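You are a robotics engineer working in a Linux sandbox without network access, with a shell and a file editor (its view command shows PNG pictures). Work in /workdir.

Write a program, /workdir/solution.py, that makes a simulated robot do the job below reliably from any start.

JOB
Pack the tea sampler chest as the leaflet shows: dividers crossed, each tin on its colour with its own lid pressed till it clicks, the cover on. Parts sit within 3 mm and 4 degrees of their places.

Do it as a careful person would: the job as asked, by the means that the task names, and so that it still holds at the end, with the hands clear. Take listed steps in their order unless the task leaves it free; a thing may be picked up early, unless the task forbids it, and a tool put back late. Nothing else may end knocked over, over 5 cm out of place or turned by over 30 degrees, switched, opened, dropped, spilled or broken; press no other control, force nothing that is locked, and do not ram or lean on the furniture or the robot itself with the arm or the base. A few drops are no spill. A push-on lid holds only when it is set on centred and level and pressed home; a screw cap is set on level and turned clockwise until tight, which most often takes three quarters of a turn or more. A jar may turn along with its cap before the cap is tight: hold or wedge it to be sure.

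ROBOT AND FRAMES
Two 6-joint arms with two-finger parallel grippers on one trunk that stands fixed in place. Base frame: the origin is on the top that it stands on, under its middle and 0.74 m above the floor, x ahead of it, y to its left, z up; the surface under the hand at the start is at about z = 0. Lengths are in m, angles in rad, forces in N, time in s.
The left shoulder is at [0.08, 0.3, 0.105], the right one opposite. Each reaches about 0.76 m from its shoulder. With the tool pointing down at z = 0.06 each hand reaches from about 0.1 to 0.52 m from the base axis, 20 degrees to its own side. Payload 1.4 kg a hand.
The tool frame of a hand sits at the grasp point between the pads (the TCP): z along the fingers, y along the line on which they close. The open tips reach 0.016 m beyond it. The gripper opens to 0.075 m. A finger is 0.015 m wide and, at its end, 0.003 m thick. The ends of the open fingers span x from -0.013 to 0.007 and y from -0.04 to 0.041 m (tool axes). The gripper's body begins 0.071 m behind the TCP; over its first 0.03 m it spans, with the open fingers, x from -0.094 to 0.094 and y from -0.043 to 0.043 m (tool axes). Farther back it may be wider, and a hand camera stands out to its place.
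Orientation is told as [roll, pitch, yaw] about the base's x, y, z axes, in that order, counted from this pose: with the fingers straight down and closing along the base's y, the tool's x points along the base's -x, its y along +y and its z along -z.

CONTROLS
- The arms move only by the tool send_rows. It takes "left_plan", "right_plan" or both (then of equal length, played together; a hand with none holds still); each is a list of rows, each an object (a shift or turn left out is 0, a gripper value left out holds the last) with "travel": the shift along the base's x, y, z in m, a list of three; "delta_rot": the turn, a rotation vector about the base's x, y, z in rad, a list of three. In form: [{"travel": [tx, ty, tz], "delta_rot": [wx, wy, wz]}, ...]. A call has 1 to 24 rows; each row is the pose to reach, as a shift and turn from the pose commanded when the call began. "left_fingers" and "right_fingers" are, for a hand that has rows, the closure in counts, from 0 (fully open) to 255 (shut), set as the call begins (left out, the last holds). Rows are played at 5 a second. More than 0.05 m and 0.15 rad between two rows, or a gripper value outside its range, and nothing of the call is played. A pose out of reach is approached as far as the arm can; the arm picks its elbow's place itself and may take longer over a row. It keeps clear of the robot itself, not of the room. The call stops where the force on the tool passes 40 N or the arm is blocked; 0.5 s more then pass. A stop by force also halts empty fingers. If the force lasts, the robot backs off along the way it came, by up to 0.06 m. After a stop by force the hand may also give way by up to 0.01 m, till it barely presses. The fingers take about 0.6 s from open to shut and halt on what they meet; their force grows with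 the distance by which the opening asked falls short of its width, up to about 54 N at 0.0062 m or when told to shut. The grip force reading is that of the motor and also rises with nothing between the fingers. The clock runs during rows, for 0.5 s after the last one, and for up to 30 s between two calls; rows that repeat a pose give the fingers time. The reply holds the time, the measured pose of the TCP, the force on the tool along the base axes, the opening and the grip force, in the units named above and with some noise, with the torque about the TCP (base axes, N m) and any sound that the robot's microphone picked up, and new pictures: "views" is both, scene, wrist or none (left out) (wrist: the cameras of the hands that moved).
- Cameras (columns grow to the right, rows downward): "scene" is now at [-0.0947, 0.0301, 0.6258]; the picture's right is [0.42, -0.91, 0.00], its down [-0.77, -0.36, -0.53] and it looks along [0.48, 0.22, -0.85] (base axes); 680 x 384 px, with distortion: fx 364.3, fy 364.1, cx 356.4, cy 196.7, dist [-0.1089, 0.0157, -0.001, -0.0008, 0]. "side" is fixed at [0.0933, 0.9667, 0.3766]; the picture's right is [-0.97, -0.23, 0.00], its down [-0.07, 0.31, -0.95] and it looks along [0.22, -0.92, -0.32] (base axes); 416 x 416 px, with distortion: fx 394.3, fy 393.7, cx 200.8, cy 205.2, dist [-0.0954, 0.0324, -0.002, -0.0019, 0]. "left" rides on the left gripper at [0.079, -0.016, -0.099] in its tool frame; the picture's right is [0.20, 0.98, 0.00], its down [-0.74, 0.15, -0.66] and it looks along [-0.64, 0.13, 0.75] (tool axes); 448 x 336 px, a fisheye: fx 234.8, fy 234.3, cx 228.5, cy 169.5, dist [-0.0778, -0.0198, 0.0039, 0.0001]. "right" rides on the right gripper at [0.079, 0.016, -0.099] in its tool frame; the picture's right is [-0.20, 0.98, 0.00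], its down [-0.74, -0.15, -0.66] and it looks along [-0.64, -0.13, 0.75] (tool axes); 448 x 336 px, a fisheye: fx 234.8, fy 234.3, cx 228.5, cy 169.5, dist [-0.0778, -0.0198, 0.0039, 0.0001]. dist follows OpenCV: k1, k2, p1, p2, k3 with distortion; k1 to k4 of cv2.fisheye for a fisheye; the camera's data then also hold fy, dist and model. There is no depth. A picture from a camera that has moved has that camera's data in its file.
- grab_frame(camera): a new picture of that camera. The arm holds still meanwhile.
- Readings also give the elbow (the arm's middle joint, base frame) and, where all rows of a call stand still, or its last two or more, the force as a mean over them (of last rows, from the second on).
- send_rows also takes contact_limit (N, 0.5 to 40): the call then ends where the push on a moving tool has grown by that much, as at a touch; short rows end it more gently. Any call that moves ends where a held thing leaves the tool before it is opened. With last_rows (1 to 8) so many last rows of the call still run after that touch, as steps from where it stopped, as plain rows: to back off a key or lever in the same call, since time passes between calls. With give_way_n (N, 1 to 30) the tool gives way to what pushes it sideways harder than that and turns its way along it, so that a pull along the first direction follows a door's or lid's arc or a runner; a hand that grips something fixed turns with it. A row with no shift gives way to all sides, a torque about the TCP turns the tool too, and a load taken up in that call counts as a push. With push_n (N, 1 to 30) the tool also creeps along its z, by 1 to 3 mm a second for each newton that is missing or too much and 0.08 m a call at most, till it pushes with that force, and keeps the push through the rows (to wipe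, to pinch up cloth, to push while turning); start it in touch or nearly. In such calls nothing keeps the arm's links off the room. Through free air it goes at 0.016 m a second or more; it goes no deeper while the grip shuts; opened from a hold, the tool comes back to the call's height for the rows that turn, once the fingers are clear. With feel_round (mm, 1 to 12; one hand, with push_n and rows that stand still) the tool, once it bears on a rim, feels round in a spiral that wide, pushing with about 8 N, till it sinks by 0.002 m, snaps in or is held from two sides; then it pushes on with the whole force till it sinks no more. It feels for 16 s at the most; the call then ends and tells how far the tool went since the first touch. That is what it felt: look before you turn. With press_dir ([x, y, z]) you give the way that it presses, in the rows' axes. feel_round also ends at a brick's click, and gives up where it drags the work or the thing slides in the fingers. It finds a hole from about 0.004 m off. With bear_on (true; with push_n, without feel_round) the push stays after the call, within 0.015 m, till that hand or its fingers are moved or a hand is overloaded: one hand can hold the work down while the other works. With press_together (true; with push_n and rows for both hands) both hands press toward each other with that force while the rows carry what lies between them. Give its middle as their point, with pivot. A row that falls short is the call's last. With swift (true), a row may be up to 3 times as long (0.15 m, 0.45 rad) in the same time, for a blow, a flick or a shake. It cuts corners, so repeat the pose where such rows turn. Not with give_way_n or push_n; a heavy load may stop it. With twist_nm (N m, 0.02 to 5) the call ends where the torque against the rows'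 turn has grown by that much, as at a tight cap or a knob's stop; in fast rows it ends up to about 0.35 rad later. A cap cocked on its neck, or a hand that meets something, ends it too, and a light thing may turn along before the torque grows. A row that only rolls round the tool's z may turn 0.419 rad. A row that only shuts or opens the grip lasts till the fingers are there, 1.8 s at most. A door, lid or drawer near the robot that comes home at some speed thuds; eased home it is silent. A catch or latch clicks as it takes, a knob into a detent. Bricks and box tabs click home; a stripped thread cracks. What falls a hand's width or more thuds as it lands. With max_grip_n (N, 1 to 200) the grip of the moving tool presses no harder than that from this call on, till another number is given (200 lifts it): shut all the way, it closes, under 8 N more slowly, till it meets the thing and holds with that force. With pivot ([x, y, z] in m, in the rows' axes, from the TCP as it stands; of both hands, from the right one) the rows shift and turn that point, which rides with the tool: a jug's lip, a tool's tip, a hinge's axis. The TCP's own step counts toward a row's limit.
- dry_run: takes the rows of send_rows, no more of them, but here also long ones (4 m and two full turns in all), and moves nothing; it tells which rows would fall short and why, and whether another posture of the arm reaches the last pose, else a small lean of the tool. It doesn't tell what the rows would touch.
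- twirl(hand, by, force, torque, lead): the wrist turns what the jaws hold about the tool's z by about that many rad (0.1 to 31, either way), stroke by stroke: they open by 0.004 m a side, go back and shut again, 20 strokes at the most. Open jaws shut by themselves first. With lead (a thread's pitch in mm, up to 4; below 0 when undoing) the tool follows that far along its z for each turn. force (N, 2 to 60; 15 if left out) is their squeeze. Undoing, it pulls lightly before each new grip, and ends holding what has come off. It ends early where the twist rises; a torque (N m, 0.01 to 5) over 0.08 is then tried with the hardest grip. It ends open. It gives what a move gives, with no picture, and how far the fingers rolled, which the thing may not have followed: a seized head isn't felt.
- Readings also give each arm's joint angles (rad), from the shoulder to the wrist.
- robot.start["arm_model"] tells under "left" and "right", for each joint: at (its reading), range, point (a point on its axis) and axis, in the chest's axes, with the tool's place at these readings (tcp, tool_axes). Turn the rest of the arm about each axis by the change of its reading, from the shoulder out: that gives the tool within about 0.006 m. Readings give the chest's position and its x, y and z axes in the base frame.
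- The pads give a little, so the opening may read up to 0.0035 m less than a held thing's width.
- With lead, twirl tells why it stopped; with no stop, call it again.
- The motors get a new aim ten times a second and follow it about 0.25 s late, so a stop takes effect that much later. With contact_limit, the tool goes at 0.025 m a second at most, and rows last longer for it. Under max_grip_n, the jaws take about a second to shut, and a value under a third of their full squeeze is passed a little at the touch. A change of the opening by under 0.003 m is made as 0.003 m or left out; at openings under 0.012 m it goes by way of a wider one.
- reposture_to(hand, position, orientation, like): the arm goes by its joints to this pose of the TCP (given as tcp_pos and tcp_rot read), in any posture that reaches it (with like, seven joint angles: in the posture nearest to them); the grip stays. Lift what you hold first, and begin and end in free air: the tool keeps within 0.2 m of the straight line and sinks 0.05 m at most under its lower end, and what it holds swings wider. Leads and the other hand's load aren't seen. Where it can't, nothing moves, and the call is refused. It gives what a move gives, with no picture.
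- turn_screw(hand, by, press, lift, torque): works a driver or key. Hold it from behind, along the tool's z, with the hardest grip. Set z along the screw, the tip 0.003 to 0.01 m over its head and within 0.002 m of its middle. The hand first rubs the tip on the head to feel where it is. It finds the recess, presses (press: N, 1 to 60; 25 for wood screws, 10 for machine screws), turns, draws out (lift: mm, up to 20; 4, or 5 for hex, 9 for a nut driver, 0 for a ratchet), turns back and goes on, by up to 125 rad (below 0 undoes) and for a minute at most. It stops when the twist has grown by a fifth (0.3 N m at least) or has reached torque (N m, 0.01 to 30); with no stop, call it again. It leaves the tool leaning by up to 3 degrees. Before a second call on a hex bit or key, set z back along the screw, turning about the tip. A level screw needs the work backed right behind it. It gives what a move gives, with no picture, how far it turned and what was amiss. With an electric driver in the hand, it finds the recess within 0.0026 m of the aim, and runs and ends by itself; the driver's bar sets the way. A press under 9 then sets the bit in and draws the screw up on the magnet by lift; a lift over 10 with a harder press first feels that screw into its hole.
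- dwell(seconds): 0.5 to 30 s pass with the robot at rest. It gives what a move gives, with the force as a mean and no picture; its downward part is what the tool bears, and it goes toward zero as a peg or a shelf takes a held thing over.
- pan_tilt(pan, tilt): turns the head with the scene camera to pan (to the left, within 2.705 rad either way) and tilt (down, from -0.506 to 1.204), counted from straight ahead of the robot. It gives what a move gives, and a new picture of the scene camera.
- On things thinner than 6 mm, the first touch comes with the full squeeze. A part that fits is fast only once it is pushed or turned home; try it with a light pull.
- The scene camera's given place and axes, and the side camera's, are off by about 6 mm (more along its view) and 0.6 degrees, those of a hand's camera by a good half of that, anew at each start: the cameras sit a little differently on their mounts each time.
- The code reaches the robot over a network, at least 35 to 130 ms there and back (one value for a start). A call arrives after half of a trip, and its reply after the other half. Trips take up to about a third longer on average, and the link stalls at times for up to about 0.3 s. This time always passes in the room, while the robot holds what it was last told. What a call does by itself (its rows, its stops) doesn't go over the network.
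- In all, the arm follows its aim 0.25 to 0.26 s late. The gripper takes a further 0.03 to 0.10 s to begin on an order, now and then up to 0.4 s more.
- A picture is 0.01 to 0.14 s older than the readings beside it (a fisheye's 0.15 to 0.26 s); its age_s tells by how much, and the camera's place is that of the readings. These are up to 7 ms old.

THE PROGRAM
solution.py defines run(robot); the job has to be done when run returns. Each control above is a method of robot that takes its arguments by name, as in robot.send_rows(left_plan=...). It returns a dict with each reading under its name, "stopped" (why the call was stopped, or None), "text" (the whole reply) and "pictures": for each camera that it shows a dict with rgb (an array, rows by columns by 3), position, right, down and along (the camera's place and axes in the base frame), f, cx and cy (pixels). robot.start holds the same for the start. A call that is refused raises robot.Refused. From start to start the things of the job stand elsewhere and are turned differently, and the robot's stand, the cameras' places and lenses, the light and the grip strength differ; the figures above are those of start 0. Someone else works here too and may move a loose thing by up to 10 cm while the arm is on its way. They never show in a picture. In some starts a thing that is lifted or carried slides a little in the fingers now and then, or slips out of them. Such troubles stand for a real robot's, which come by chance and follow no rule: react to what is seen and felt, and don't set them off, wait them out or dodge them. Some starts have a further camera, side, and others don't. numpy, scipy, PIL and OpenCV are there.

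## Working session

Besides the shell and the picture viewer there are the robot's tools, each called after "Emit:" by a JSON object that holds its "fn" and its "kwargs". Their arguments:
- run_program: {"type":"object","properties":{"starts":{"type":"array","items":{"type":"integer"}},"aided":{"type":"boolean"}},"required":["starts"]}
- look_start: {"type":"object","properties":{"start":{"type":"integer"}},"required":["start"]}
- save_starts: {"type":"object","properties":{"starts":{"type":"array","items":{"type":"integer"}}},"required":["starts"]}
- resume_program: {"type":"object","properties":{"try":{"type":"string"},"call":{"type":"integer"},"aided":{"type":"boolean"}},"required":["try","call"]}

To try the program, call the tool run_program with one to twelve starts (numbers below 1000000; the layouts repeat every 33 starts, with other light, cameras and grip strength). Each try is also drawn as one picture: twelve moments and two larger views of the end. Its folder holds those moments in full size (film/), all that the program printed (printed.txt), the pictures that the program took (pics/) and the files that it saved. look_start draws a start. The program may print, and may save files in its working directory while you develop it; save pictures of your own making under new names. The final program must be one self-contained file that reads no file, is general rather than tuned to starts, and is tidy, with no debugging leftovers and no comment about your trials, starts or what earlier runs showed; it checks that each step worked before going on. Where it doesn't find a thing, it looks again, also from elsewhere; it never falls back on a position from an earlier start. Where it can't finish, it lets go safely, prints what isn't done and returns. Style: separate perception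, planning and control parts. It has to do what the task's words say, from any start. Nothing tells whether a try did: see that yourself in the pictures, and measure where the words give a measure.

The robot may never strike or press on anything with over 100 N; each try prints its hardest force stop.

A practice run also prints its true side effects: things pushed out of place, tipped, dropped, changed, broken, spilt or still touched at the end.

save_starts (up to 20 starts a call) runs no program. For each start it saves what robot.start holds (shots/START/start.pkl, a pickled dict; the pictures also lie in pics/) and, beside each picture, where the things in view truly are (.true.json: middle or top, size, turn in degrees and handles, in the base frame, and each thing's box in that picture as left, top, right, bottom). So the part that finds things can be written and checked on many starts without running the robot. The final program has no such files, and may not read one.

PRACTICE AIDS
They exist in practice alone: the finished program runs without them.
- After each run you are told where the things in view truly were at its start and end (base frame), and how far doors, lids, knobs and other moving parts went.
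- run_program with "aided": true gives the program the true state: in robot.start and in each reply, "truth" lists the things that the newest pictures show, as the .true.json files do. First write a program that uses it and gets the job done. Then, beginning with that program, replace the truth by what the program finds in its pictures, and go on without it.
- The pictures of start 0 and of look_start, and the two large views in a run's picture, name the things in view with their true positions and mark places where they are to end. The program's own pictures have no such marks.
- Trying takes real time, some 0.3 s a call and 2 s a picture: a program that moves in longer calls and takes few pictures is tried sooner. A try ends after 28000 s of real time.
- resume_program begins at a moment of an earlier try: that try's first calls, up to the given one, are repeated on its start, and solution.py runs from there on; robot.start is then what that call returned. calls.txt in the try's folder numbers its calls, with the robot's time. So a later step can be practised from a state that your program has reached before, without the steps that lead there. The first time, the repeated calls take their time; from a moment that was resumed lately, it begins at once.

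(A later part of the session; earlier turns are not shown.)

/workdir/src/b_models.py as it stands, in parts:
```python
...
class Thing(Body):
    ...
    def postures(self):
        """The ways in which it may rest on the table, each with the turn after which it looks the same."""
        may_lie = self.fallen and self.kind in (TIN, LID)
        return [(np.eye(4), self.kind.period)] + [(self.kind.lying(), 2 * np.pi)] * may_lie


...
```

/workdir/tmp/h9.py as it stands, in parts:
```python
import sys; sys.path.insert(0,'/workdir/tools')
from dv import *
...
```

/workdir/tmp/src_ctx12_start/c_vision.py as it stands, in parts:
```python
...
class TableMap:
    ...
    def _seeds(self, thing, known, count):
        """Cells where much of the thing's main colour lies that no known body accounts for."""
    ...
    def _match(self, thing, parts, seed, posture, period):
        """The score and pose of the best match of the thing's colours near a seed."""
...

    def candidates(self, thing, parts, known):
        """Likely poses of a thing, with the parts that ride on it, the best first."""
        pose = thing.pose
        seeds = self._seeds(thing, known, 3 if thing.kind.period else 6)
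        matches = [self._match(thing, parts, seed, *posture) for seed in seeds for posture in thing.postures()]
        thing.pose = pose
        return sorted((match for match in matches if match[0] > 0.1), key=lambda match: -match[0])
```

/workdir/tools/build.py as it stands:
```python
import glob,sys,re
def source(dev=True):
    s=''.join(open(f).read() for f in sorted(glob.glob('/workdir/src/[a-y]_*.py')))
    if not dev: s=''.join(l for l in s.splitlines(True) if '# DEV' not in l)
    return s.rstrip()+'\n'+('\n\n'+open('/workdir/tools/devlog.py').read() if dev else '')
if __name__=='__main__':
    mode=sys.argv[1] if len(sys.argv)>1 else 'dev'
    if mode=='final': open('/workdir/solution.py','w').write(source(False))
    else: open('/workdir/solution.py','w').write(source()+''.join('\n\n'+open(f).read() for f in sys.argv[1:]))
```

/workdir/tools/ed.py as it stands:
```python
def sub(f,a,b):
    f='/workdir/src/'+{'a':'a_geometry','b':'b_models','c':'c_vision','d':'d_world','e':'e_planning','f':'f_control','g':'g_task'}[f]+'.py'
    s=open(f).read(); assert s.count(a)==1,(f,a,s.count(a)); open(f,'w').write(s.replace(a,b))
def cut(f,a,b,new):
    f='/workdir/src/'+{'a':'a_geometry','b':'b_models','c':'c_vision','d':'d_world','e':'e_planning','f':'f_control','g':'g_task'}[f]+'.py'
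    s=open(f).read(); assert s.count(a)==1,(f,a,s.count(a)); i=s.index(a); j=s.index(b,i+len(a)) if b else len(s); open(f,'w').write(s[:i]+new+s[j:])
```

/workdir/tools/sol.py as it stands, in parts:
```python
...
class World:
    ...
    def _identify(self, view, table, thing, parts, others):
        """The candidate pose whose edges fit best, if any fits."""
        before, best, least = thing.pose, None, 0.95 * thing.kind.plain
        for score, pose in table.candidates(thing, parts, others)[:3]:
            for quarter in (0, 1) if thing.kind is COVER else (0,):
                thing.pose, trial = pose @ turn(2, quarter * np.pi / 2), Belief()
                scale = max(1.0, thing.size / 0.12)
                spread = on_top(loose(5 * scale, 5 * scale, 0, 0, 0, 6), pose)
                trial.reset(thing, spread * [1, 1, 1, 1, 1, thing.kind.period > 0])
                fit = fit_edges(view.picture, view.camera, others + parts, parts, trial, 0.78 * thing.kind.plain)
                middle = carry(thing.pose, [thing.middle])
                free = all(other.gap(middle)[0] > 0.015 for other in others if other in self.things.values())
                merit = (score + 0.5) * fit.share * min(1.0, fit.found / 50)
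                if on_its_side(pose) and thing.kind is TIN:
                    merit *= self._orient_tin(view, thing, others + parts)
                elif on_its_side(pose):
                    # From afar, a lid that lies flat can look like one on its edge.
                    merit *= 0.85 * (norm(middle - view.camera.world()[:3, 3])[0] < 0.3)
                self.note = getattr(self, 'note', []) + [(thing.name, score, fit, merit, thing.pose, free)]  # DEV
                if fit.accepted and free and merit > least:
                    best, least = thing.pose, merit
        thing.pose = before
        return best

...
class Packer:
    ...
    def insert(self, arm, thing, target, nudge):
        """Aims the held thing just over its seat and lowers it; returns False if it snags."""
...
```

```bash
cd /workdir && cat src/e_planning.py src/f_control.py
```

```text
# ======================================================================================
# Planning: seats, holds and routes
# ======================================================================================

TRAVEL_HEIGHT = 0.085


class Setback(Exception):
    """A step did not work out."""


def stance(position, heading, tilt, roll=0.0):
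    """The tool's pose with its pads at a position and its fingers leaning toward a heading."""
    return upright(*position, heading) @ turn(0, roll) @ turn(1, -tilt) @ TOOL_DOWN @ inverse(PAD)


def packing_order(things):
    """The leaflet's steps: each thing with its seat."""
    chest = things["chest"]
    steps = [("dark divider", shift(z=FLOOR), chest), ("pale divider", upright(0, 0, FLOOR, np.pi / 2), chest)]
    steps += [(colour + " tin", shift(*np.array(SPOTS[colour]) * MM, FLOOR), chest) for colour in COLOURS]
    steps += [(colour + " lid", shift(z=LID_SEAT), things[colour + " tin"]) for colour in COLOURS]
    steps += [("cover", shift(z=LEDGE), chest)]
    return [(things[name], Body("seat", (), pose, parent)) for name, pose, parent in steps]


def open_width(thing):
    """The opening with which the fingers come down round a thing."""
    packed = thing.parent is not None and thing.kind is not DIVIDER
    return release_width(thing) if packed else min(thing.kind.grip_width + 22 * MM, OPEN_WIDTH)


def release_width(thing):
    return thing.kind.grip_width + 11 * MM


def carrying(thing, target, height):
    """The tool's pose that holds the thing in its hand at a height over a target."""
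    return raised(target.world() @ inverse(thing.pose), height)


def offset(thing, target):
    """How far a thing is from a target, along the base's axes."""
    return difference(thing.world(), target.world())


def straight(start, goal, step=0.02):
    """Poses along a straight line, without the start."""
    change = difference(goal, start)
    count = int(max(norm(change[:3]) / step, norm(change[3:]) / 0.1)) + 1
    return [displaced(start, change * (index + 1) / count) for index in range(count)]


@dataclass(order=True)
class Station:
    """The tool's pose in which a thing is taken or left, and how far it can rise from there."""
    cost: float = np.inf
    rise: float = 0.0
    turn: float = 0.0


@dataclass
class Plan:
    """Which arm takes a thing, and how: the hold is the tool's pose in the thing's frame."""
    cost: float = np.inf
    side: str = None
    hold: np.ndarray = None
    rise: float = 0.0


class Planner:
    """Chooses holds and routes that an arm reaches with room to spare while the other one rests."""

    TILTS = np.array([-20, -10, -5, 0, 5, 10, 20, 30, 40, 45, 50, 55]) * DEG
    # Flatter fingers reach farther, but their camera cannot see a seat.
    FLAT_TILTS = np.array([60, 65, 68, 70]) * DEG
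    # Where along a divider the pads may hold it, and what that costs.
    SLIDES = {-0.028: 0, -0.037: 0.8, -0.045: 1, -0.018: 2, -0.056: 4, 0.028: 1.5, 0.037: 2.5, 0.045: 3, 0.018: 3}
    # By how many degrees they may be askew to it as they close, which turns its block along, and what that costs.
    SKEWS = {0: 0, -12: 15, 12: 15}
    # Between which distances from its base an arm may swing from one place to another.
    RINGS = ((0, 1), (0.22, 0.46), (0.27, 0.36), (0.16, 0.19))
    # The hand takes on its new orientation during that swing, before it, or after it.
    TURNS = ((0, 1), (1, 1), (0, 0))
    LEAST_ROOM, LEAST_GAP, GOOD_GAP, GOOD_COST = 0.06, 1 * MM, 12 * MM, 9.0
    # How far the hand's body and the arm keep from all else as a rule, and where there is no other way.
    MARGINS = (10 * MM, 5 * MM, 2 * MM)

    def __init__(self, world):
        self.world, self.failures, self.margin = world, [], self.MARGINS[0]

    def surroundings(self, side):
        """The rest of the robot, with the other arm at rest: bodies and their poses."""
        limb, = (limb for other, limb in self.world.limbs.items() if other != side)
        frames = limb.kinematics.frames(REST[limb.side])
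        return [*((body, body.pose) for body in (self.world.mast, limb.foot, self.world.limbs[side].foot)),
                *zip(limb.links[:4], frames), *((body, frames[-1]) for body in [limb.tool] + limb.fingers)]

    def avoid(self, side, pose):
        """Makes poses like this one, in which something went wrong, cost more; that arm's other poses there too."""
        self.failures.append((side, pose))

    def reluctance(self, side, pose):
        changes = [difference(pose, failed) for other, failed in self.failures if other == side]
        return sum(1.2 + 4 * max(0, 1 - norm(change[3:]) / 0.6) for change in changes if norm(change[:3]) < 0.04)

    def room(self, side, pose):
        limb = self.world.limbs[side]
        angles = limb.kinematics.solve(pose)
        return limb.kinematics.room(None if angles is None else angles - limb.offsets())

    def gaps(self, side, pose, width, without=None, load=None):
        """For each obstacle, the room to spare round the hand at a pose and round its load."""
        limb = self.world.limbs[side]
        frames = limb.kinematics.frames(limb.kinematics.solve(pose))
        fine = [carry(pose @ shift(0, sign * width / 2), finger.points) for finger, sign in zip(limb.fingers, (1, -1))]
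        if load is not None:
            fine.append(carry(pose @ load.pose, load.points))
        groups = [np.vstack(fine), carry(pose, np.vstack([limb.tool.points, HEEL])),
                  np.vstack([carry(frames[index], limb.links[index].points) for index in (2, 3)])]
        points, group = np.vstack(groups), np.repeat(np.arange(3), [len(members) for members in groups])
        margin = np.array([0, 0.8, 1.5])[group] * self.margin
        gaps = [(thing.gap(points) - margin).min() for thing in self.world.known()
                if not thing.rides_on(without) and not thing.rides_on(load)]
        gaps += [body.gap(points, place).min() - self.margin for body, place in self.surroundings(side)]
        gaps += [limb.links[index].gap(points[group < 2], frames[index]).min() - 2 * MM for index in (0, 1)]
        return np.array(gaps + [points[group > 0, 2].min() - 2 * MM])

    def tightness(self, gaps):
        return ((np.maximum(self.GOOD_GAP - gaps, 0) / (7 * MM)) ** 2).sum()

    def station(self, side, thing, pose, hold, width):
        """The best of the turns in which a thing looks the same at a pose, for this hold;
        less room is enough once the thing is in the hand."""
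        least_room, least_gap = (0.03, -3 * MM) if self.world.held(side) else (self.LEAST_ROOM, self.LEAST_GAP)
        full_rise, options = max(TRAVEL_HEIGHT - thing.lowest(pose), thing.kind.entry + 0.02), []
        for angle in np.arange(0, 2 * np.pi - 0.01, thing.kind.period or 15 * DEG):
            low = pose @ turn(2, angle) @ hold
            slant = abs(low[2, 1])
            room = self.room(side, low) if lean_of(low) > 108 * DEG and slant < 0.55 else -1
            for shortfall in np.arange(0, full_rise - thing.kind.entry - 0.012, 0.015) if room > least_room else ():
                least = min(room, self.room(side, raised(low, full_rise - shortfall)))
                if least > least_room:
                    roll, spin = self.world.limbs[side].kinematics.solve(low)[4:]
                    cost = (max(0, 0.3 - least) / 0.2) ** 2 + shortfall / 0.015 + (spin / 2) ** 2 + (roll / 0.7) ** 2
                    cost += (slant / 0.3) ** 2 + self.reluctance(side, low)
                    options.append(Station(cost, full_rise - shortfall, angle))
                    break
        best = Station()
        for option in sorted(options):
            if option.cost < best.cost:
                low = pose @ turn(2, option.turn) @ hold
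                gaps = np.minimum(*(self.gaps(side, end, width, thing) for end in (low, raised(low, option.rise))))
                if gaps.min() > least_gap:
                    option.cost += self.tightness(gaps)
                    best = min(best, option)
        return best

    def holds(self, thing, pose, exact):
        """The ways to hold a thing that rests in a pose, each with what it costs in itself, the cheapest first."""
        if toppled(pose):
            return [(0.0, stance((0, 0, 0.46 * thing.kind.height), 0, tilt * DEG)) for tilt in range(-175, 180, 10)]
        height, holds = thing.kind.height - thing.kind.grip_depth, []
        for tilt in np.r_[self.TILTS, self.FLAT_TILTS if thing.kind is COVER and not exact else []]:
            cost = (tilt / (15 * DEG) - 1) ** 2
            if thing.kind is DIVIDER:
                # A leaning fingertip's corner must stay over the lugs of the block.
                holds += [(cost + self.SLIDES[slide] + self.SKEWS[skew],
                           stance((slide, 0, height + 6 * MM * abs(np.sin(tilt))), skew * DEG, tilt))
                          for slide, skew in itertools.product(self.SLIDES, self.SKEWS)]
            else:
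                hold = stance((-2 * MM, 0, height + 4 * MM) if tilt in self.FLAT_TILTS else (0, 0, height), 0, tilt)
                headings = range(0, 180, 15) if thing.kind is COVER else [0]
                holds += [(cost, turn(2, heading * DEG) @ hold) for heading in headings]
        return sorted(holds, key=lambda pair: pair[0])

    def direct(self, thing, start, seat):
        """The best way for one arm to bring a thing from a pose to a seat."""
        best = Plan()
        for (cost, hold), side in itertools.product(self.holds(thing, start, seat.parent is not None), SIDES):
            if cost < best.cost:
                taking = self.station(side, thing, start, hold, open_width(thing))
                if cost + taking.cost < best.cost:
                    held = squared(thing, inverse(hold))
                    total = cost + taking.cost + 0.3 * self.world.limbs[side].rests()
                    total += self.station(side, thing, seat.world(), inverse(held), release_width(thing)).cost
                    if total < best.cost:
                        best = Plan(total, side, turn(2, taking.turn) @ hold, taking.rise)
        return best

    def free_spots(self, thing):
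        """Seats on the table between the arms where a thing can wait, the roomiest first;
        turning a lid over takes much more room."""
        grid = np.array(list(itertools.product(np.arange(0.14, 0.43, 0.02), np.arange(-0.24, 0.25, 0.02), [0.01])))
        others = [other for other in self.world.known() if not other.rides_on(thing)] + [self.world.mast]
        reach = norm(thing.points[:, :2]).max()
        ring = np.array([[np.cos(angle), np.sin(angle), 0] for angle in np.arange(0, 2 * np.pi, 20 * DEG)])
        points = (grid[:, None] + np.vstack([ring * reach, ring * reach / 2])).reshape(-1, 3)
        spare = np.min([other.gap(points) for other in others], axis=0).reshape(len(grid), -1).min(1)
        ample = 0.14 if thing.kind is LID and toppled(thing.world()) else 0.04
        merit = np.where(spare > 0.015, np.minimum(spare, ample) - 0.1 * norm(grid[:, :2] - [0.27, 0]), -np.inf)
        while np.isfinite(merit.max()):
            x, y, _ = grid[merit.argmax()]
            merit[norm(grid[:, :2] - [x, y]) < 0.05] = -np.inf
            yield Body("spot", (), upright(x, y, 0, yaw_of(thing.world())))

    def reachable(self, side, thing, seats):
        """The first seat at which an arm can leave the thing that it holds."""
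        for seat in seats:
            if np.isfinite(self.station(side, thing, seat.world(), inverse(thing.pose), release_width(thing)).cost):
                return seat
        raise Setback("there is no place to leave it")

    def legs(self, thing, seat):
        """The ways on for a thing, then those of last resort, each as the seat of the next leg and that of
        the one after it. A thing may wait for the other arm on the table. A toppled tin or lid is stood up
        there by quarter turns, and before that moved as it lies if there is no room for the next one."""
        spots = [] if thing.kind is DIVIDER else list(itertools.islice(self.free_spots(thing), 4))
        if not toppled(thing.world()):
            return [(seat, None)] + [(spot, seat) for spot in spots], []
        lying = [(Body("spot", (), spot.pose @ turn(2, yaw) @ thing.kind.lying()), spot)
                 for spot in spots for yaw in np.arange(4) * np.pi / 2]
        if on_its_side(thing.world()):
            return [(spot, None) for spot in spots] + lying, []
        return lying, [(Body("spot", (), spot.pose @ thing.kind.overturned()), onward) for onward, spot in lying]

    def transfer(self, thing, seat):
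        """How to take a thing that is bound for a seat, and where to bring it first."""
        best, target, cost = Plan(), None, np.inf
        for legs, margin in itertools.product(self.legs(thing, seat), self.MARGINS):
            self.margin = margin
            for first, second in legs:
                if second is None or cost > self.GOOD_COST:
                    plan = self.direct(thing, thing.world(), first)
                    total = plan.cost
                    if second is not None and total < cost:
                        total += 3 + self.direct(thing, first.world(), second).cost
                    if total < cost:
                        best, target, cost = plan, first, total
            if target is not None:
                break
        return best, target

    def pressing(self, lid):
        """Which arm presses a lid, and how: with shut fingertips, best right under the wrist."""
        best, top = Plan(), carry(lid.world(), [0, 0, LID_HEIGHT + 3.5 * MM])
        for side, tilt in itertools.product(SIDES, np.arange(10, 51, 5) * DEG):
            x, y, _ = top - self.world.limbs[side].kinematics.base
            pose = stance(top, np.arctan2(y, x), tilt)
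            cost = (tilt / (10 * DEG) - 1) ** 2 + 0.5 * self.world.limbs[side].rests() + self.reluctance(side, pose)
            if min(self.room(side, raised(pose, height)) for height in (-0.02, 0, 0.025)) > 0.12:
                gaps = self.gaps(side, pose, 0.0, lid.parent)
                if gaps.min() > self.LEAST_GAP and cost + 2 * self.tightness(gaps) < best.cost:
                    best = Plan(cost + 2 * self.tightness(gaps), side, inverse(lid.world()) @ pose, 0.025)
        return best

    def vantages(self, thing):
        """Arms and tool poses for looking from several sides at the place where a thing was last seen."""
        place = thing.world()[:3, 3] * [1, 1, 0]
        for spin, side in itertools.product((0, 60 * DEG, -60 * DEG), SIDES):
            x, y, _ = place - self.world.limbs[side].kinematics.base
            pose = shift(*place) @ turn(2, np.arctan2(y, x) + spin) @ stance((-0.04, 0, 0.13), 0, 15 * DEG)
            if self.room(side, pose) > 0.1 and self.gaps(side, pose, OPEN_WIDTH).min() > self.GOOD_GAP:
                yield side, pose

    def swings(self, side, goal):
        """Chains of poses from where the tool is to a goal, round the arm's base and over all things."""
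        limb = self.world.limbs[side]
        load, base = self.world.held(side), limb.kinematics.base

        def coordinates(pose):
            frame = pose @ PAD @ TOOL_DOWN
            x, y, z = frame[:3, 3] - base
            heading, roll, pitch = Rotation.from_matrix(frame[:3, :3]).as_euler("ZXY")
            return np.array([np.hypot(x, y), np.arctan2(y, x), z, wrap(heading - np.arctan2(y, x)), -pitch, roll])

        def pose_at(radius, swing, z, heading, tilt, roll):
            return stance(base + [radius * np.cos(swing), radius * np.sin(swing), z], swing + heading, tilt, roll)

        ends = [coordinates(limb.tool.world()), coordinates(goal)]
        level = TRAVEL_HEIGHT + (load.kind.height - load.kind.grip_depth if load else 0.005)
        for turns, (near, far), extra in itertools.product(self.TURNS, self.RINGS, (0, 0.025, 0.05, -0.015)):
            vias = [np.r_[np.clip(end[0], near, far), end[1], max(end[2], level + extra), ends[which][3:]]
                    for end, which in zip(ends, turns)]
            corners, poses = [ends[0], *vias, ends[1]], []
            for a, b in zip(corners, corners[1:]):
                change = (b - a) * [1, max(a[0], b[0]), 1, 1, 1, 1]
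                count = int(max(norm(change[:3]) / 0.03, (norm(change[3:]) + abs(b - a)[1]) / 0.11) + 0.9)
                poses += [pose_at(*(a + (b - a) * (index + 1) / count)) for index in range(count)]
            yield poses + [goal]

    def arcs(self, side, goal):
        """Chains of poses to a goal in which all joints move evenly, but for the shoulder, which lifts the arm."""
        limb = self.world.limbs[side]
        start, end = limb.angles(), limb.kinematics.solve(goal)
        for lift in (0.2, 0.4) if end is not None else ():
            shares = np.linspace(0, 1, int(norm(end - start) / 0.1) + 6)[1:, None]
            angles = start + (end - start) * shares - lift * np.sin(np.pi * shares) * np.eye(6)[1]
            yield [limb.kinematics.forward(step) for step in angles]

    def route(self, side, goal, width):
        """The first chain of poses to a goal that leaves enough room, else the roomiest."""
        start, load = self.world.limbs[side].tool.world(), self.world.held(side)
        if min(self.room(side, end) for end in (start, goal)) < -0.5:
            return None
        needed = min(self.GOOD_GAP, *(self.gaps(side, end, width, load=load).min() - MM for end in (start, goal)))
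        lowest = min((end @ PAD)[2, 3] for end in (start, goal)) - 5 * MM
        best, best_gap = None, min(0, needed)
        for poses in itertools.chain(self.swings(side, goal), self.arcs(side, goal)):
            if all(self.room(side, pose) > 0.02 and (pose @ PAD)[2, 3] > lowest for pose in poses):
                gap = min(self.gaps(side, pose, width, load=load).min() for pose in poses)
                if gap >= needed:
                    return poses
                if gap > best_gap:
                    best, best_gap = poses, gap
        return best
# ======================================================================================
# Control: moving the arms
# ======================================================================================

class Arm:
    """Moves one arm to true poses, allowing for the friction and the play in its joints."""

    LAG = np.array([5, 11, 8, 7, 6.5, 6]) * 1e-3
    STILL = np.array([1.3, 1, 1, 1, 4, 4]) * 1e-3
    LEARNING = np.array([0.15, 0.4, 0.4, 0.4, 0.25, 0.25])
    MOST_SAG = np.array([3, 7, 7, 7, 3, 3]) * 1e-3
    STIFFNESS = np.array([70.0, 70.0, 70.0, 8.0, 8.0, 8.0])

    def __init__(self, robot, world, side):
        self.robot, self.world, self.side, self.limb = robot, world, side, world.limbs[side]
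        self.kinematics, self.sag, self.heard = self.limb.kinematics, np.zeros(6), ""

    def pose(self):
        return self.limb.tool.world()

    def relaxed(self):
        """The last command, but with the joints that bear no weight in the middle of their play."""
        return np.where(Limb.PLAY > 0, self.limb.read + self.limb.slack + self.sag, self.limb.command)

    def rows(self, commands):
        origin, rows, last = self.kinematics.forward(self.limb.command), [], np.zeros(3)
        for command in commands:
            travel, twist = np.split(difference(self.kinematics.forward(command), origin), 2)
            last = min((twist, twist - 2 * np.pi * unit(twist)), key=lambda option: norm(option - last))
            rows.append({"travel": travel.tolist(), "delta_rot": last.tolist()})
        return {self.side + "_plan": rows}

    def send(self, commands, **options):
        """Plays joint commands as rows, with more rows in between where a step is too long for one."""
        steps = []
        for start, end in zip([self.limb.command, *commands], commands):
            change = difference(self.kinematics.forward(end), self.kinematics.forward(start))
            count = int(max(norm(change[:3]) / 0.045, norm(change[3:]) / 0.135)) + 1
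            steps += [*np.linspace(start, end, count + 1)[1:]]
        for first in range(0, len(steps), 24):
            part = steps[first:first + 24]
            try:
                reply = self.robot.send_rows(**self.rows(part), **options)
            except self.robot.Refused as refusal:
                raise Setback(f"a move was refused: {refusal}") from refusal
            self.limb.command, self.heard = part[-1], self.heard + str(reply.get("heard", ""))
            self.world.follow(reply)
            if reply["stopped"]:
                self.limb.command = self.limb.read
                raise Setback(reply["stopped"])
        return reply

    def commands(self, poses):
        """Joint commands that lead the tool through poses, and the way that each joint moves last."""
        angles, way, commands = self.limb.angles(), np.zeros(6), [self.relaxed()]
        for pose in poses:
            target = self.kinematics.solve(pose)
            if target is None:
                raise Setback(f"a pose is out of the {self.side} arm's reach")
            moves = np.abs(target - angles) > self.STILL
            way, angles = np.where(moves, np.sign(target - angles), way), np.where(moves, target, angles)
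            ahead = target - self.limb.offsets() + self.sag + way * (self.LAG + Limb.PLAY)
            commands.append(np.where(moves, ahead, commands[-1]))
        return commands[1:], way

    def allows(self, commands):
        """Whether the robot would carry out these commands in full."""
        reply = self.robot.dry_run(**self.rows(commands[::-1 - len(commands) // 24][::-1]))
        say('      dry', reply['text'][:150]) if self.side + " hand would fall short" in reply else None  # DEV
        return self.side + " hand would fall short" not in reply

    def reaches(self, poses):
        return self.allows(self.commands(poses)[0])

    def follow(self, poses, free=True, **options):
        """Moves through poses; in free air it learns how far the joints sag."""
        commands, way = self.commands(poses)
        reply = self.send(commands + commands[-1:] * (1 + (len(commands) > 4)), **options)
        if free:
            self.learn(self.limb.command - self.limb.read - way * self.LAG - self.sag, np.abs(way))
        return reply

    def learn(self, surprise, moved):
        """A small surprise is put down to sag. The rest means that the robot holds another command than was meant."""
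        if np.abs(surprise).max() < 0.04:
            sag = self.sag + self.LEARNING * moved * np.clip(surprise, -0.01, 0.01)
            self.sag = np.clip(sag, -self.MOST_SAG, self.MOST_SAG)
            self.limb.command = self.limb.command - (sag - self.sag)
        else:
            say('      resync', surprise / MM)  # DEV
            self.limb.command = self.limb.command - surprise
        if np.abs(surprise).max() > 0.07:
            raise Setback(f"the {self.side} arm fell short")

    def line(self, goal, step=0.02, **options):
        return self.follow(straight(self.pose(), goal, step), **options)

    def eased(self, goal, point):
        """The goal, turned about a point of the tool so that the last two joints may stay as they are."""
        angles, target = self.limb.angles(), self.kinematics.solve(goal)
        if target is None:
            return goal
        target[4:] = np.where(np.abs(target - angles) < 0.008, angles, target)[4:]
        pose = self.kinematics.forward(target)
        return shift(*(carry(goal, point) - carry(pose, point))) @ pose

    def home(self, goal, point, tolerance, free=True):
        """Comes down on a goal again and again, until a point of the tool is close enough to it."""
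        for attempt in range(12):
            miss = carry(goal, point) - carry(self.pose(), point)
            say('    home', attempt, miss / MM)  # DEV
            if norm(miss * [1, 1, 0.3]) < tolerance * (1 + 0.1 * attempt):
                return
            low = self.eased(goal, point)
            above = raised(low, 4 * MM)
            self.follow(straight(self.pose(), above) + straight(above, low, 2.1 * MM), free)

    def wait(self, rows=1, **options):
        return self.send([self.relaxed()] * rows, **options)

    def fingers(self, width):
        """The option that sets the opening."""
        return {self.side + "_fingers": int(round(255 * (1 - width / OPEN_WIDTH)))}

    def grips(self, thing):
        return abs(self.limb.width + MM - thing.kind.grip_width) < min(2.5 * MM, thing.kind.grip_width / 2)

    def bearing(self, point, force):
        """The command that bends each joint's spring so far that a point of the tool bears straight down."""
        lever, load = self.pose()[:3, :3] @ point, np.array([0, 0, -force])
        torques = self.kinematics.jacobian(self.limb.angles()).T @ np.r_[load, np.cross(lever, load)]
        return self.limb.read + self.sag + torques / self.STIFFNESS

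    def push(self, point, force):
        """Bears down with a point of the tool; returns the force that is read."""
        target = self.bearing(point, force)
        count = int(np.abs(target - self.limb.command).max() / 0.04) + 2
        return self.send([*np.linspace(self.limb.command, target, count)[1:], target])[self.side + "_ft_force"][2]
```

```bash
cd /workdir && cat > tmp/e13.py <<'EOF'
import sys; sys.path.insert(0,'/workdir/tools')
from ed import *
cut('c','''    def candidates(self, thing, parts, known):''',None,'''    def candidates(self, thing, parts, known):
        """The likeliest poses of a thing in each of its postures, with the parts that ride on it."""
        pose, likeliest = thing.pose, []
        seeds = self._seeds(thing, known, 3 if thing.kind.period else 6)
        for posture in thing.postures():
            matches = [self._match(thing, parts, seed, *posture) for seed in seeds]
            likeliest += sorted((match for match in matches if match[0] > 0.1), key=lambda match: -match[0])[:3]
        thing.pose = pose
        return likeliest


''')
sub('d','table.candidates(thing, parts, others)[:3]:','table.candidates(thing, parts, others):')
EOF
python3 tmp/e13.py && tail -c 200 src/c_vision.py | cat -A | tail -4; (timeout 560 python3 tmp/h9.py '053_*' > tmp/h9a.txt 2>&1 &) ; timeout 560 python3 tmp/h9.py '054_*' > tmp/h9b.txt 2>&1; sleep 5; tail -40 tmp/h9a.txt; tail -40 tmp/h9b.txt
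```

```text
        thing.pose = pose$
        return likeliest$
$
$
s/053_start1 129 blue edge none 0.14 ['F 0.40 28/97 0.15', 'F 0.34 11/81 0.03', 'F 0.33 25/97 0.11', 'E 0.46 33/92 0.19', 'E 0.36 12/86 0.02', 'E 0.33 6/77 0.01']
s/053_start1 132 blue edge none 0.14 ['F 0.37 9/78 0.02', 'F 0.37 11/81 0.03', 'F 0.36 5/81 0.01', 'E 0.49 7/92 0.01', 'E 0.48 27/88 0.14', 'E 0.45 7/85 0.00']
/053_start12 103 green over none 0.19 ['F 0.49 44/74 0.52', 'F 0.47 45/74 0.53', 'F 0.46 45/73 0.53', 'E 0.48 12/94 0.03', 'E 0.46 10/79 0.02', 'E 0.45 10/67 0.02']
/053_start12 128 green edge none 0.14 ['F 0.34 14/84 0.04', 'F 0.25 4/37 0.01', 'F 0.22 4/36 0.01', 'E 0.35 7/77 0.00', 'E 0.34 22/107 0.00', 'E 0.34 4/53 0.00']
s/053_start5 166 yellow edge none 0.14 ['F 0.16 30/96 0.12', 'F 0.15 28/97 0.10', 'F 0.14 24/94 0.08', 'E 0.19 32/71 0.17', 'E 0.15 21/71 0.07', 'E 0.13 10/57 0.02']
s/053_start5 174 yellow edge none 0.13 ['F 0.25 14/66 0.04', 'F 0.25 12/62 0.03', 'F 0.24 8/86 0.01', 'E 0.20 4/90 0.00']
s/053_start9 113 red edge none 0.14 ['F 0.24 10/83 0.02', 'F 0.24 24/95 0.09', 'F 0.23 24/97 0.09', 'E 0.38 33/93 0.17', 'E 0.35 28/91 0.12', 'E 0.28 9/92 0.01']
s/053_start9 116 red edge none 0.14 ['F 0.35 5/77 0.01', 'F 0.34 5/77 0.01', 'F 0.32 5/72 0.01', 'E 0.41 12/90 0.00', 'E 0.39 7/91 0.00', 'E 0.35 8/102 0.01']
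{('up', 'flat'): 5, ('over', 'flat'): 17, ('edge', 'none'): 7, ('edge', 'edge'): 7, ('over', 'none'): 1}
/054_start16 155 blue up none 0.22 []
/054_start20 184 blue edge none 0.14 ['F 0.23 20/93 0.06', 'F 0.22 25/92 0.10', 'F 0.21 16/93 0.04', 'E 0.35 63/91 0.50', 'E 0.34 49/91 0.38', 'E 0.27 19/89 0.05']
/054_start20 185 blue edge none 0.14 ['F 0.22 24/91 0.09', 'F 0.22 17/88 0.05', 'F 0.22 25/91 0.10', 'E 0.37 36/90 0.21', 'E 0.31 16/90 0.04', 'E 0.26 16/90 0.04']
/054_start22 105 green over none 0.13 ['F 0.47 44/95 0.39', 'F 0.42 46/95 0.41', 'F 0.41 45/95 0.39', 'E 0.62 11/92 0.02', 'E 0.59 13/93 0.03', 'E 0.59 11/91 0.02']
/054_start22 119 green edge none 0.17 ['F 0.37 13/73 0.04', 'F 0.35 13/97 0.03', 'F 0.33 8/84 0.01', 'E 0.59 44/87 0.41', 'E 0.54 48/88 0.46', 'E 0.54 44/87 0.39']
/054_start27 101 blue up none 0.28 []
s/054_start3 108 green over none 0.15 ['F 0.38 41/75 0.39', 'F 0.34 39/75 0.34', 'F 0.34 42/75 0.40', 'E 0.41 7/79 0.01', 'E 0.39 13/81 0.03', 'E 0.39 11/79 0.02']
s/054_start3 115 green edge none 0.13 ['F 0.31 21/97 0.07', 'F 0.29 13/98 0.03', 'F 0.22 8/94 0.01', 'E 0.39 24/91 0.10', 'E 0.30 14/92 0.03', 'E 0.25 4/92 0.00']
s/054_start3 118 green edge none 0.14 ['F 0.12 0/74 0.00', 'F 0.10 0/74 0.00', 'E 0.16 0/107 0.00', 'E 0.15 0/107 0.00', 'E 0.11 0/86 0.00']
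/054_start30 141 yellow edge none 0.13 ['F 0.24 9/88 0.01', 'F 0.22 7/74 0.01', 'F 0.16 8/74 0.01']
{('up', 'flat'): 13, ('up', 'none'): 2, ('over', 'flat'): 9, ('edge', 'edge'): 17, ('edge', 'none'): 6, ('over', 'none'): 2}
```

```bash
cd /workdir && python3 tools/build.py && python3 -m py_compile solution.py
```

```text
(no output)
```

Emit:
{"fn": "run_program", "kwargs": {"starts": [148,134], "aided": false}}

```text
start 148: the program ran to its end; ended at 645 s after 436 calls; force stops 0; side effects: none; picture: runs/056_start148/film.png
truly, at the start (base frame, m): sampler chest middle [0.293, -0.011, 0.021], turned -173.0 degrees; dark divider middle [0.147, 0.216, 0.025], turned -94.0 degrees; pale divider middle [0.198, 0.213, 0.025], turned -94.0 degrees; red tea tin middle [0.344, -0.394, 0.029], turned 76.0 degrees; yellow tea tin middle [0.119, -0.064, 0.029], turned -118.0 degrees; green tea tin middle [0.105, 0.03, 0.029], turned 114.0 degrees; blue tea tin middle [0.549, -0.284, 0.029], turned -130.0 degrees; chest cover middle [0.355, 0.203, 0.035], turned 98.0 degrees; red tin lid middle [0.24, -0.47, 0.008], turned -55.0 degrees; yellow tin lid middle [0.345, -0.261, 0.008], turned -156.0 degrees; green tin lid middle [0.218, -0.238, 0.008], turned -42.0 degrees; blue tin lid middle [0.319, -0.151, 0.008], turned 126.0 degrees; divider block middle [0.172, 0.214, 0.01], turned -94.0 degrees; leaflet middle [0.579, -0.008, 0.133], turned -96.0 degrees
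truly, at the end (base frame, m): sampler chest middle [0.293, -0.011, 0.021], turned -173.0 degrees; dark divider middle [0.292, -0.011, 0.025], turned -173.0 degrees; pale divider middle [0.292, -0.01, 0.025], turned -83.0 degrees; red tea tin middle [0.329, -0.038, 0.037], turned 114.0 degrees; yellow tea tin middle [0.264, -0.045, 0.037], turned 12.0 degrees; green tea tin middle [0.322, 0.024, 0.037], turned 76.0 degrees; blue tea tin middle [0.256, 0.014, 0.037], turned -107.0 degrees; chest cover middle [0.291, -0.01, 0.065], turned 7.0 degrees; red tin lid middle [0.329, -0.038, 0.063], turned 42.0 degrees; yellow tin lid middle [0.264, -0.045, 0.063], turned -118.0 degrees; green tin lid middle [0.322, 0.024, 0.063], turned 10.0 degrees; blue tin lid middle [0.256, 0.014, 0.063], turned 163.0 degrees; divider block middle [0.172, 0.214, 0.01], turned -94.0 degrees
The yellow tin: stopped in row 10 (right hand): the held thing left the tool; the commanded pose is now the measured one.
Freeing the right hand: it is not in the hand.
calls 435 looks 151 cpu 58 t 645.0

start 134: the program ran to its end; ended at 2040 s after 988 calls; force stops 0; side effects: none; picture: runs/056_start134/film.png
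truly, at the start (base frame, m): sampler chest middle [0.317, 0.031, 0.021], turned -89.0 degrees; dark divider middle [0.196, 0.234, 0.025], turned -113.0 degrees; pale divider middle [0.244, 0.214, 0.025], turned -113.0 degrees; red tea tin middle [0.428, -0.176, 0.029], turned -4.0 degrees; yellow tea tin middle [0.25, -0.129, 0.029], turned 175.0 degrees; green tea tin middle [0.151, 0.034, 0.029], turned 106.0 degrees; blue tea tin middle [0.44, 0.009, 0.029], turned -172.0 degrees; chest cover middle [0.388, 0.257, 0.035], turned -81.0 degrees; red tin lid middle [0.451, 0.114, 0.008], turned 31.0 degrees; yellow tin lid middle [0.352, -0.101, 0.008], turned -94.0 degrees; green tin lid middle [0.107, -0.162, 0.008], turned -44.0 degrees; blue tin lid middle [0.45, -0.075, 0.008], turned -107.0 degrees; divider block middle [0.22, 0.224, 0.01], turned -113.0 degrees; leaflet middle [0.622, 0.097, 0.133], turned -96.0 degrees
truly, at the end (base frame, m): sampler chest middle [0.317, 0.031, 0.021], turned -89.0 degrees; dark divider middle [0.317, 0.032, 0.025], turned -90.0 degrees; pale divider middle [0.245, 0.213, 0.025], turned -113.0 degrees; red tea tin middle [0.428, -0.176, 0.029], turned -4.0 degrees; yellow tea tin middle [0.25, -0.129, 0.029], turned 175.0 degrees; green tea tin middle [0.151, 0.034, 0.029], turned 106.0 degrees; blue tea tin middle [0.44, 0.009, 0.029], turned -172.0 degrees; chest cover middle [0.388, 0.257, 0.035], turned -81.0 degrees; red tin lid middle [0.451, 0.114, 0.008], turned 31.0 degrees; yellow tin lid middle [0.352, -0.101, 0.008], turned -94.0 degrees; green tin lid middle [0.107, -0.162, 0.008], turned -44.0 degrees; blue tin lid middle [0.45, -0.075, 0.008], turned -107.0 degrees; divider block middle [0.221, 0.224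, 0.01], turned -113.0 degrees
The dark divider: stopped in row 5 (right hand): the held thing left the tool; the commanded pose is now the measured one.
The dark divider: it is not to be found.
The dark divider: it is not to be found.
The dark divider: it is not to be found.
The dark divider: it is not to be found.
The dark divider: it is not to be found.
The dark divider: it is not to be found.
The dark divider: it is not to be found.
The dark divider: it is not to be found.
The dark divider: it is not to be found.
The dark divider: it is not to be found.
The dark divider: it is not to be found.
The dark divider: it is not to be found.
The dark divider: it is not to be found.
The dark divider: it is not to be found.
The dark divider: it is not to be found.
Not done: the dark divider.
Not done: the pale divider.
Not done: the red tin.
Not done: the yellow tin.
Not done: the green tin.
Not done: the blue tin.
Not done: the red lid.
Not done: the yellow lid.
Not done: the green lid.
Not done: the blue lid.
Not done: the cover.
calls 987 looks 320 cpu 174 t 2039.8
```

```bash
cd /workdir; md5sum solution.py; head -60 runs/056_start134/notes.txt; head -40 runs/056_start134/calls.txt | cut -c1-200; ls runs/056_start134/pics | head -40
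```

```text
b1dee239fc30315eadb26f93f7cf9125  solution.py
[0/1]       look scene 
[5/2]       look scene che=514/538 cov=633/734 dd=65/94 blo=90/115 pd=80/94 gt=93/111 yt=115/120 bt=104/106 rt=123/126 gl=74/87 yl=88/92 bl=91/94 rl=90/94
[5/2]   survey []
[5/2] dark divider right 30 2.4 seat [28. -0. 23.] 0 0
[9/3]       look scene lea=40/40 che=198/213 dd=26/38 blo=48/55 gt=98/111 gl=79/88
[9/4]       look right che=172/181 cov=460/598 dd=65/79 blo=111/138 pd=48/52 rl=68/68
[12/5]       look right che=113/119 dd=65/80 cov=330/411 blo=91/115 pd=29/36 rl=41/52
[14/6]       look right che=66/71 dd=47/63 blo=75/94 cov=246/361 pd=21/29 rl=46/48
[14/6]     home 0 [1.2 0.9 1.3]
[15/6]     home 1 [ 0.5 -1.7  1.3]
[16/6]     home 2 [0.4 0.2 3.5]
[16/6]   grip miss [ 0.4  0.2  3.5  0.1 -0.1 -0.1]
[19/7]       look right che=117/127 dd=39/42 cov=464/601 blo=134/150 pd=50/52 rl=67/68
[22/8]       look scene lea=47/50 che=416/452 cov=631/735 blo=114/127 pd=84/94 gt=93/111 yt=113/120 rt=60/60 gl=78/88 yl=86/92 rl=91/94
[22/9]       look right che=407/437 dd=20/25 cov=252/285 pd=45/66 blo=98/127 bt=104/129 gt=121/132 bl=40/48 rl=80/90
[25/10]       look right che=409/443 dd=16/21 cov=134/153 yl=21/21 pd=59/68 blo=86/103 bt=109/123 gt=125/135 bl=45/47 rl=69/77
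[25/10]     home 0 [ 2.9  0.4 -5.6]
[26/10]     home 1 [0.2 0.4 0.3]
[27/11]       look right che=395/425 dd=15/23 cov=137/145 yl=21/23 pd=60/69 bt=108/124 blo=74/96 gt=118/135 bl=47/48 rl=66/74
[27/11]   aim [-0.2 -0.4 36.7] [ 0.  -0.8 35.3 -0.3 -0.3 -0.3]
[27/11]     home 0 [-0.   0.8  1.7]
[28/11]     home 1 [0.9 0.4 0.4]
[29/11]     home 2 [-0.3 -1.1 -0.3]
[30/11]     home 3 [-0.2  0.4  1.1]
[31/12]       look right che=398/424 dd=16/22 cov=134/143 yl=23/24 pd=62/69 bt=107/124 blo=72/93 gt=119/135 bl=46/47 rl=68/73
[31/12]   aim [ 0.2 -0.4 35.9] [-0.1 -0.9 34.9 -0.1  0.3 -0.3]
[31/12]     home 0 [0.1 0.9 2.1]
[32/12]     home 1 [0.6 1.2 2.1]
[33/12]     home 2 [0.4 1.  0.3]
[34/12]     home 3 [-1.1 -0.4 -0.8]
[35/12]     home 4 [-0.6  0.   1. ]
[36/13]       look right che=393/426 dd=14/23 cov=140/149 yl=22/22 pd=62/69 bt=116/124 blo=78/94 gt=118/135 bl=44/47 rl=68/74
[36/13]   aim [ 0.6 -0.  36. ] [ 0.6  0.1 35.9  0.   0.1 -0.2]
[37/13]   lower 26 [-0.1 -0.6 25.9 -0.1  0.2 -0.2]
[38/13]       TEXT stopped in row 5 (right hand): the held thing left the tool; the commanded pose is now the measured one
[38/13] SETBACK The dark divider stopped in row 5 (right hand): the held thing left the tool; the commanded pose is now the measured one
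[42/14]       look scene lea=88/90 che=468/493 cov=618/735 blo=116/130 pd=85/95 gt=92/111 yt=115/120 bt=108/110 rt=121/126 gl=77/88 yl=87/91 bl=89/93 rl=89/92
[43/15]       look right che=125/173 cov=56/61 yt=103/116 rt=131/134 bt=107/114 yl=77/77 bl=92/98 rl=54/55
[43/15]   survey []
[46/16]       look scene lea=76/84 che=446/487 cov=651/726 blo=105/121 pd=81/93 gt=82/97 yt=114/121 bt=107/108 gl=84/88 yl=88/91 bl=89/93 rl=85/90
[47/17]       look right che=450/499 cov=513/652 yt=37/39 pd=35/61 blo=155/170 gt=59/65 rt=129/130 bt=110/115 yl=83/91 bl=82/92 rl=49/51
[47/17]   survey []
[53/18]       look scene lea=56/56 che=458/487 cov=276/338 blo=127/142 pd=76/94 gt=100/113 yt=118/123 bt=107/109 rt=127/128 gl=51/54 yl=90/92 rl=79/87 bl=88/92
[54/19]       look left che=149/172 cov=671/716 pd=34/41 blo=172/185 gt=44/53 rl=83/88
[54/19]   survey []
[60/20]       look scene lea=88/94 che=437/485 cov=519/595 blo=106/122 pd=85/92 gt=51/59 yt=111/121 rt=124/125 bt=108/108 gl=84/87 yl=89/92 bl=90/94 rl=84/88
[61/21]       look right yt=34/57 rt=41/44 gl=82/88
[61/21]   survey []
[65/22]       look scene lea=48/48 che=449/486 cov=630/729 blo=106/120 pd=86/94 gt=55/71 yt=117/121 bt=105/108 rt!12/32 gl=84/88 yl=89/93 bl=91/94 rl=89/90
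[66/23]       look right che=427/448 cov=172/217 yt=108/119 rt=91/95 pd=33/53 blo=123/139 gt=126/132 bt=122/128 gl=77/87 yl=82/90 bl=82/92 rl=71/74
[66/23]   survey []
[72/24]       look scene lea=95/100 che=459/501 cov=27/41 blo=122/140 pd=50/74 gt=98/109 yt=115/120 bt=103/110 rt=125/126 yl=89/91 rl=45/65 bl=87/92
[73/25]       look left cov=197/199 che=468/498 pd=26/33 blo=81/87 gt=83/86 bt=131/141 yt=117/128 rl=88/92 rt=128/134 yl=25/26 bl=58/63 gl=89/96
[73/25]   survey []
[74/26]       look scene lea=50/50 che=466/493 cov!27/63 blo=112/127 pd=59/81 gt=94/111 yt=113/120 bt=104/109 rt=124/126 gl=78/88 yl=88/91 bl=87/93 rl=56/74
[74/26] SETBACK The dark divider it is not to be found
[80/27]       look scene lea=90/90 che=469/538 cov=623/734 blo=113/127 pd=85/94 gt=95/111 yt=113/120 bt=107/110 rt=123/126 gl=81/88 yl=88/91 bl=87/93 rl=90/92
[81/28]       look right che=119/194 cov=52/56 yt=117/130 rt=132/135 bt=107/115 yl=76/77 bl=92/96 rl=53/54
[81/28]   survey ['dark divider']
[85/29]       look scene lea=47/48 che=424/478 cov=532/609 blo=114/126 pd=76/94 gt=99/111 yt=114/120 rt=121/126 gl=78/88 yl=87/91 bl=88/93
1 3.3 s dry_run
2 7.9 s send_rows
3 7.9 s dry_run
4 10.3 s send_rows
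5 11.4 s pan_tilt
6 12.7 s dry_run
7 18.1 s send_rows
8 19.8 s send_rows
9 20.6 s send_rows
10 21.1 s dry_run
11 22.4 s send_rows
12 23.2 s send_rows
13 24.8 s send_rows
14 25.5 s send_rows
15 27.2 s send_rows
16 28.5 s send_rows
17 29.9 s send_rows
18 32.2 s send_rows
19 33.0 s send_rows
20 33.3 s dry_run
21 37.0 s send_rows
22 37.8 s send_rows
23 38.5 s dry_run
24 39.7 s send_rows
25 40.4 s send_rows
26 42.2 s send_rows
27 42.9 s send_rows
28 44.6 s send_rows
29 46.1 s send_rows
30 47.4 s send_rows
31 48.2 s send_rows
32 49.9 s send_rows
33 51.2 s send_rows
34 52.6 s send_rows
35 54.0 s send_rows
36 54.7 s send_rows
37 56.4 s send_rows
38 58.1 s send_rows
39 59.7 s send_rows
40 59.8 s dry_run
000_left.json
000_left.png
000_right.json
000_right.png
000_scene.json
000_scene.png
000_side.json
000_side.png
006_scene.json
006_scene.png
011_right.json
011_right.png
011_scene.json
011_scene.png
014_right.json
014_right.png
016_right.json
016_right.png
023_right.json
023_right.png
026_right.json
026_right.png
026_scene.json
026_scene.png
029_right.json
029_right.png
031_right.json
031_right.png
036_right.json
036_right.png
043_right.json
043_right.png
050_scene.json
050_scene.png
051_right.json
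051_right.png
054_scene.json
054_scene.png
055_right.json
055_right.png
```

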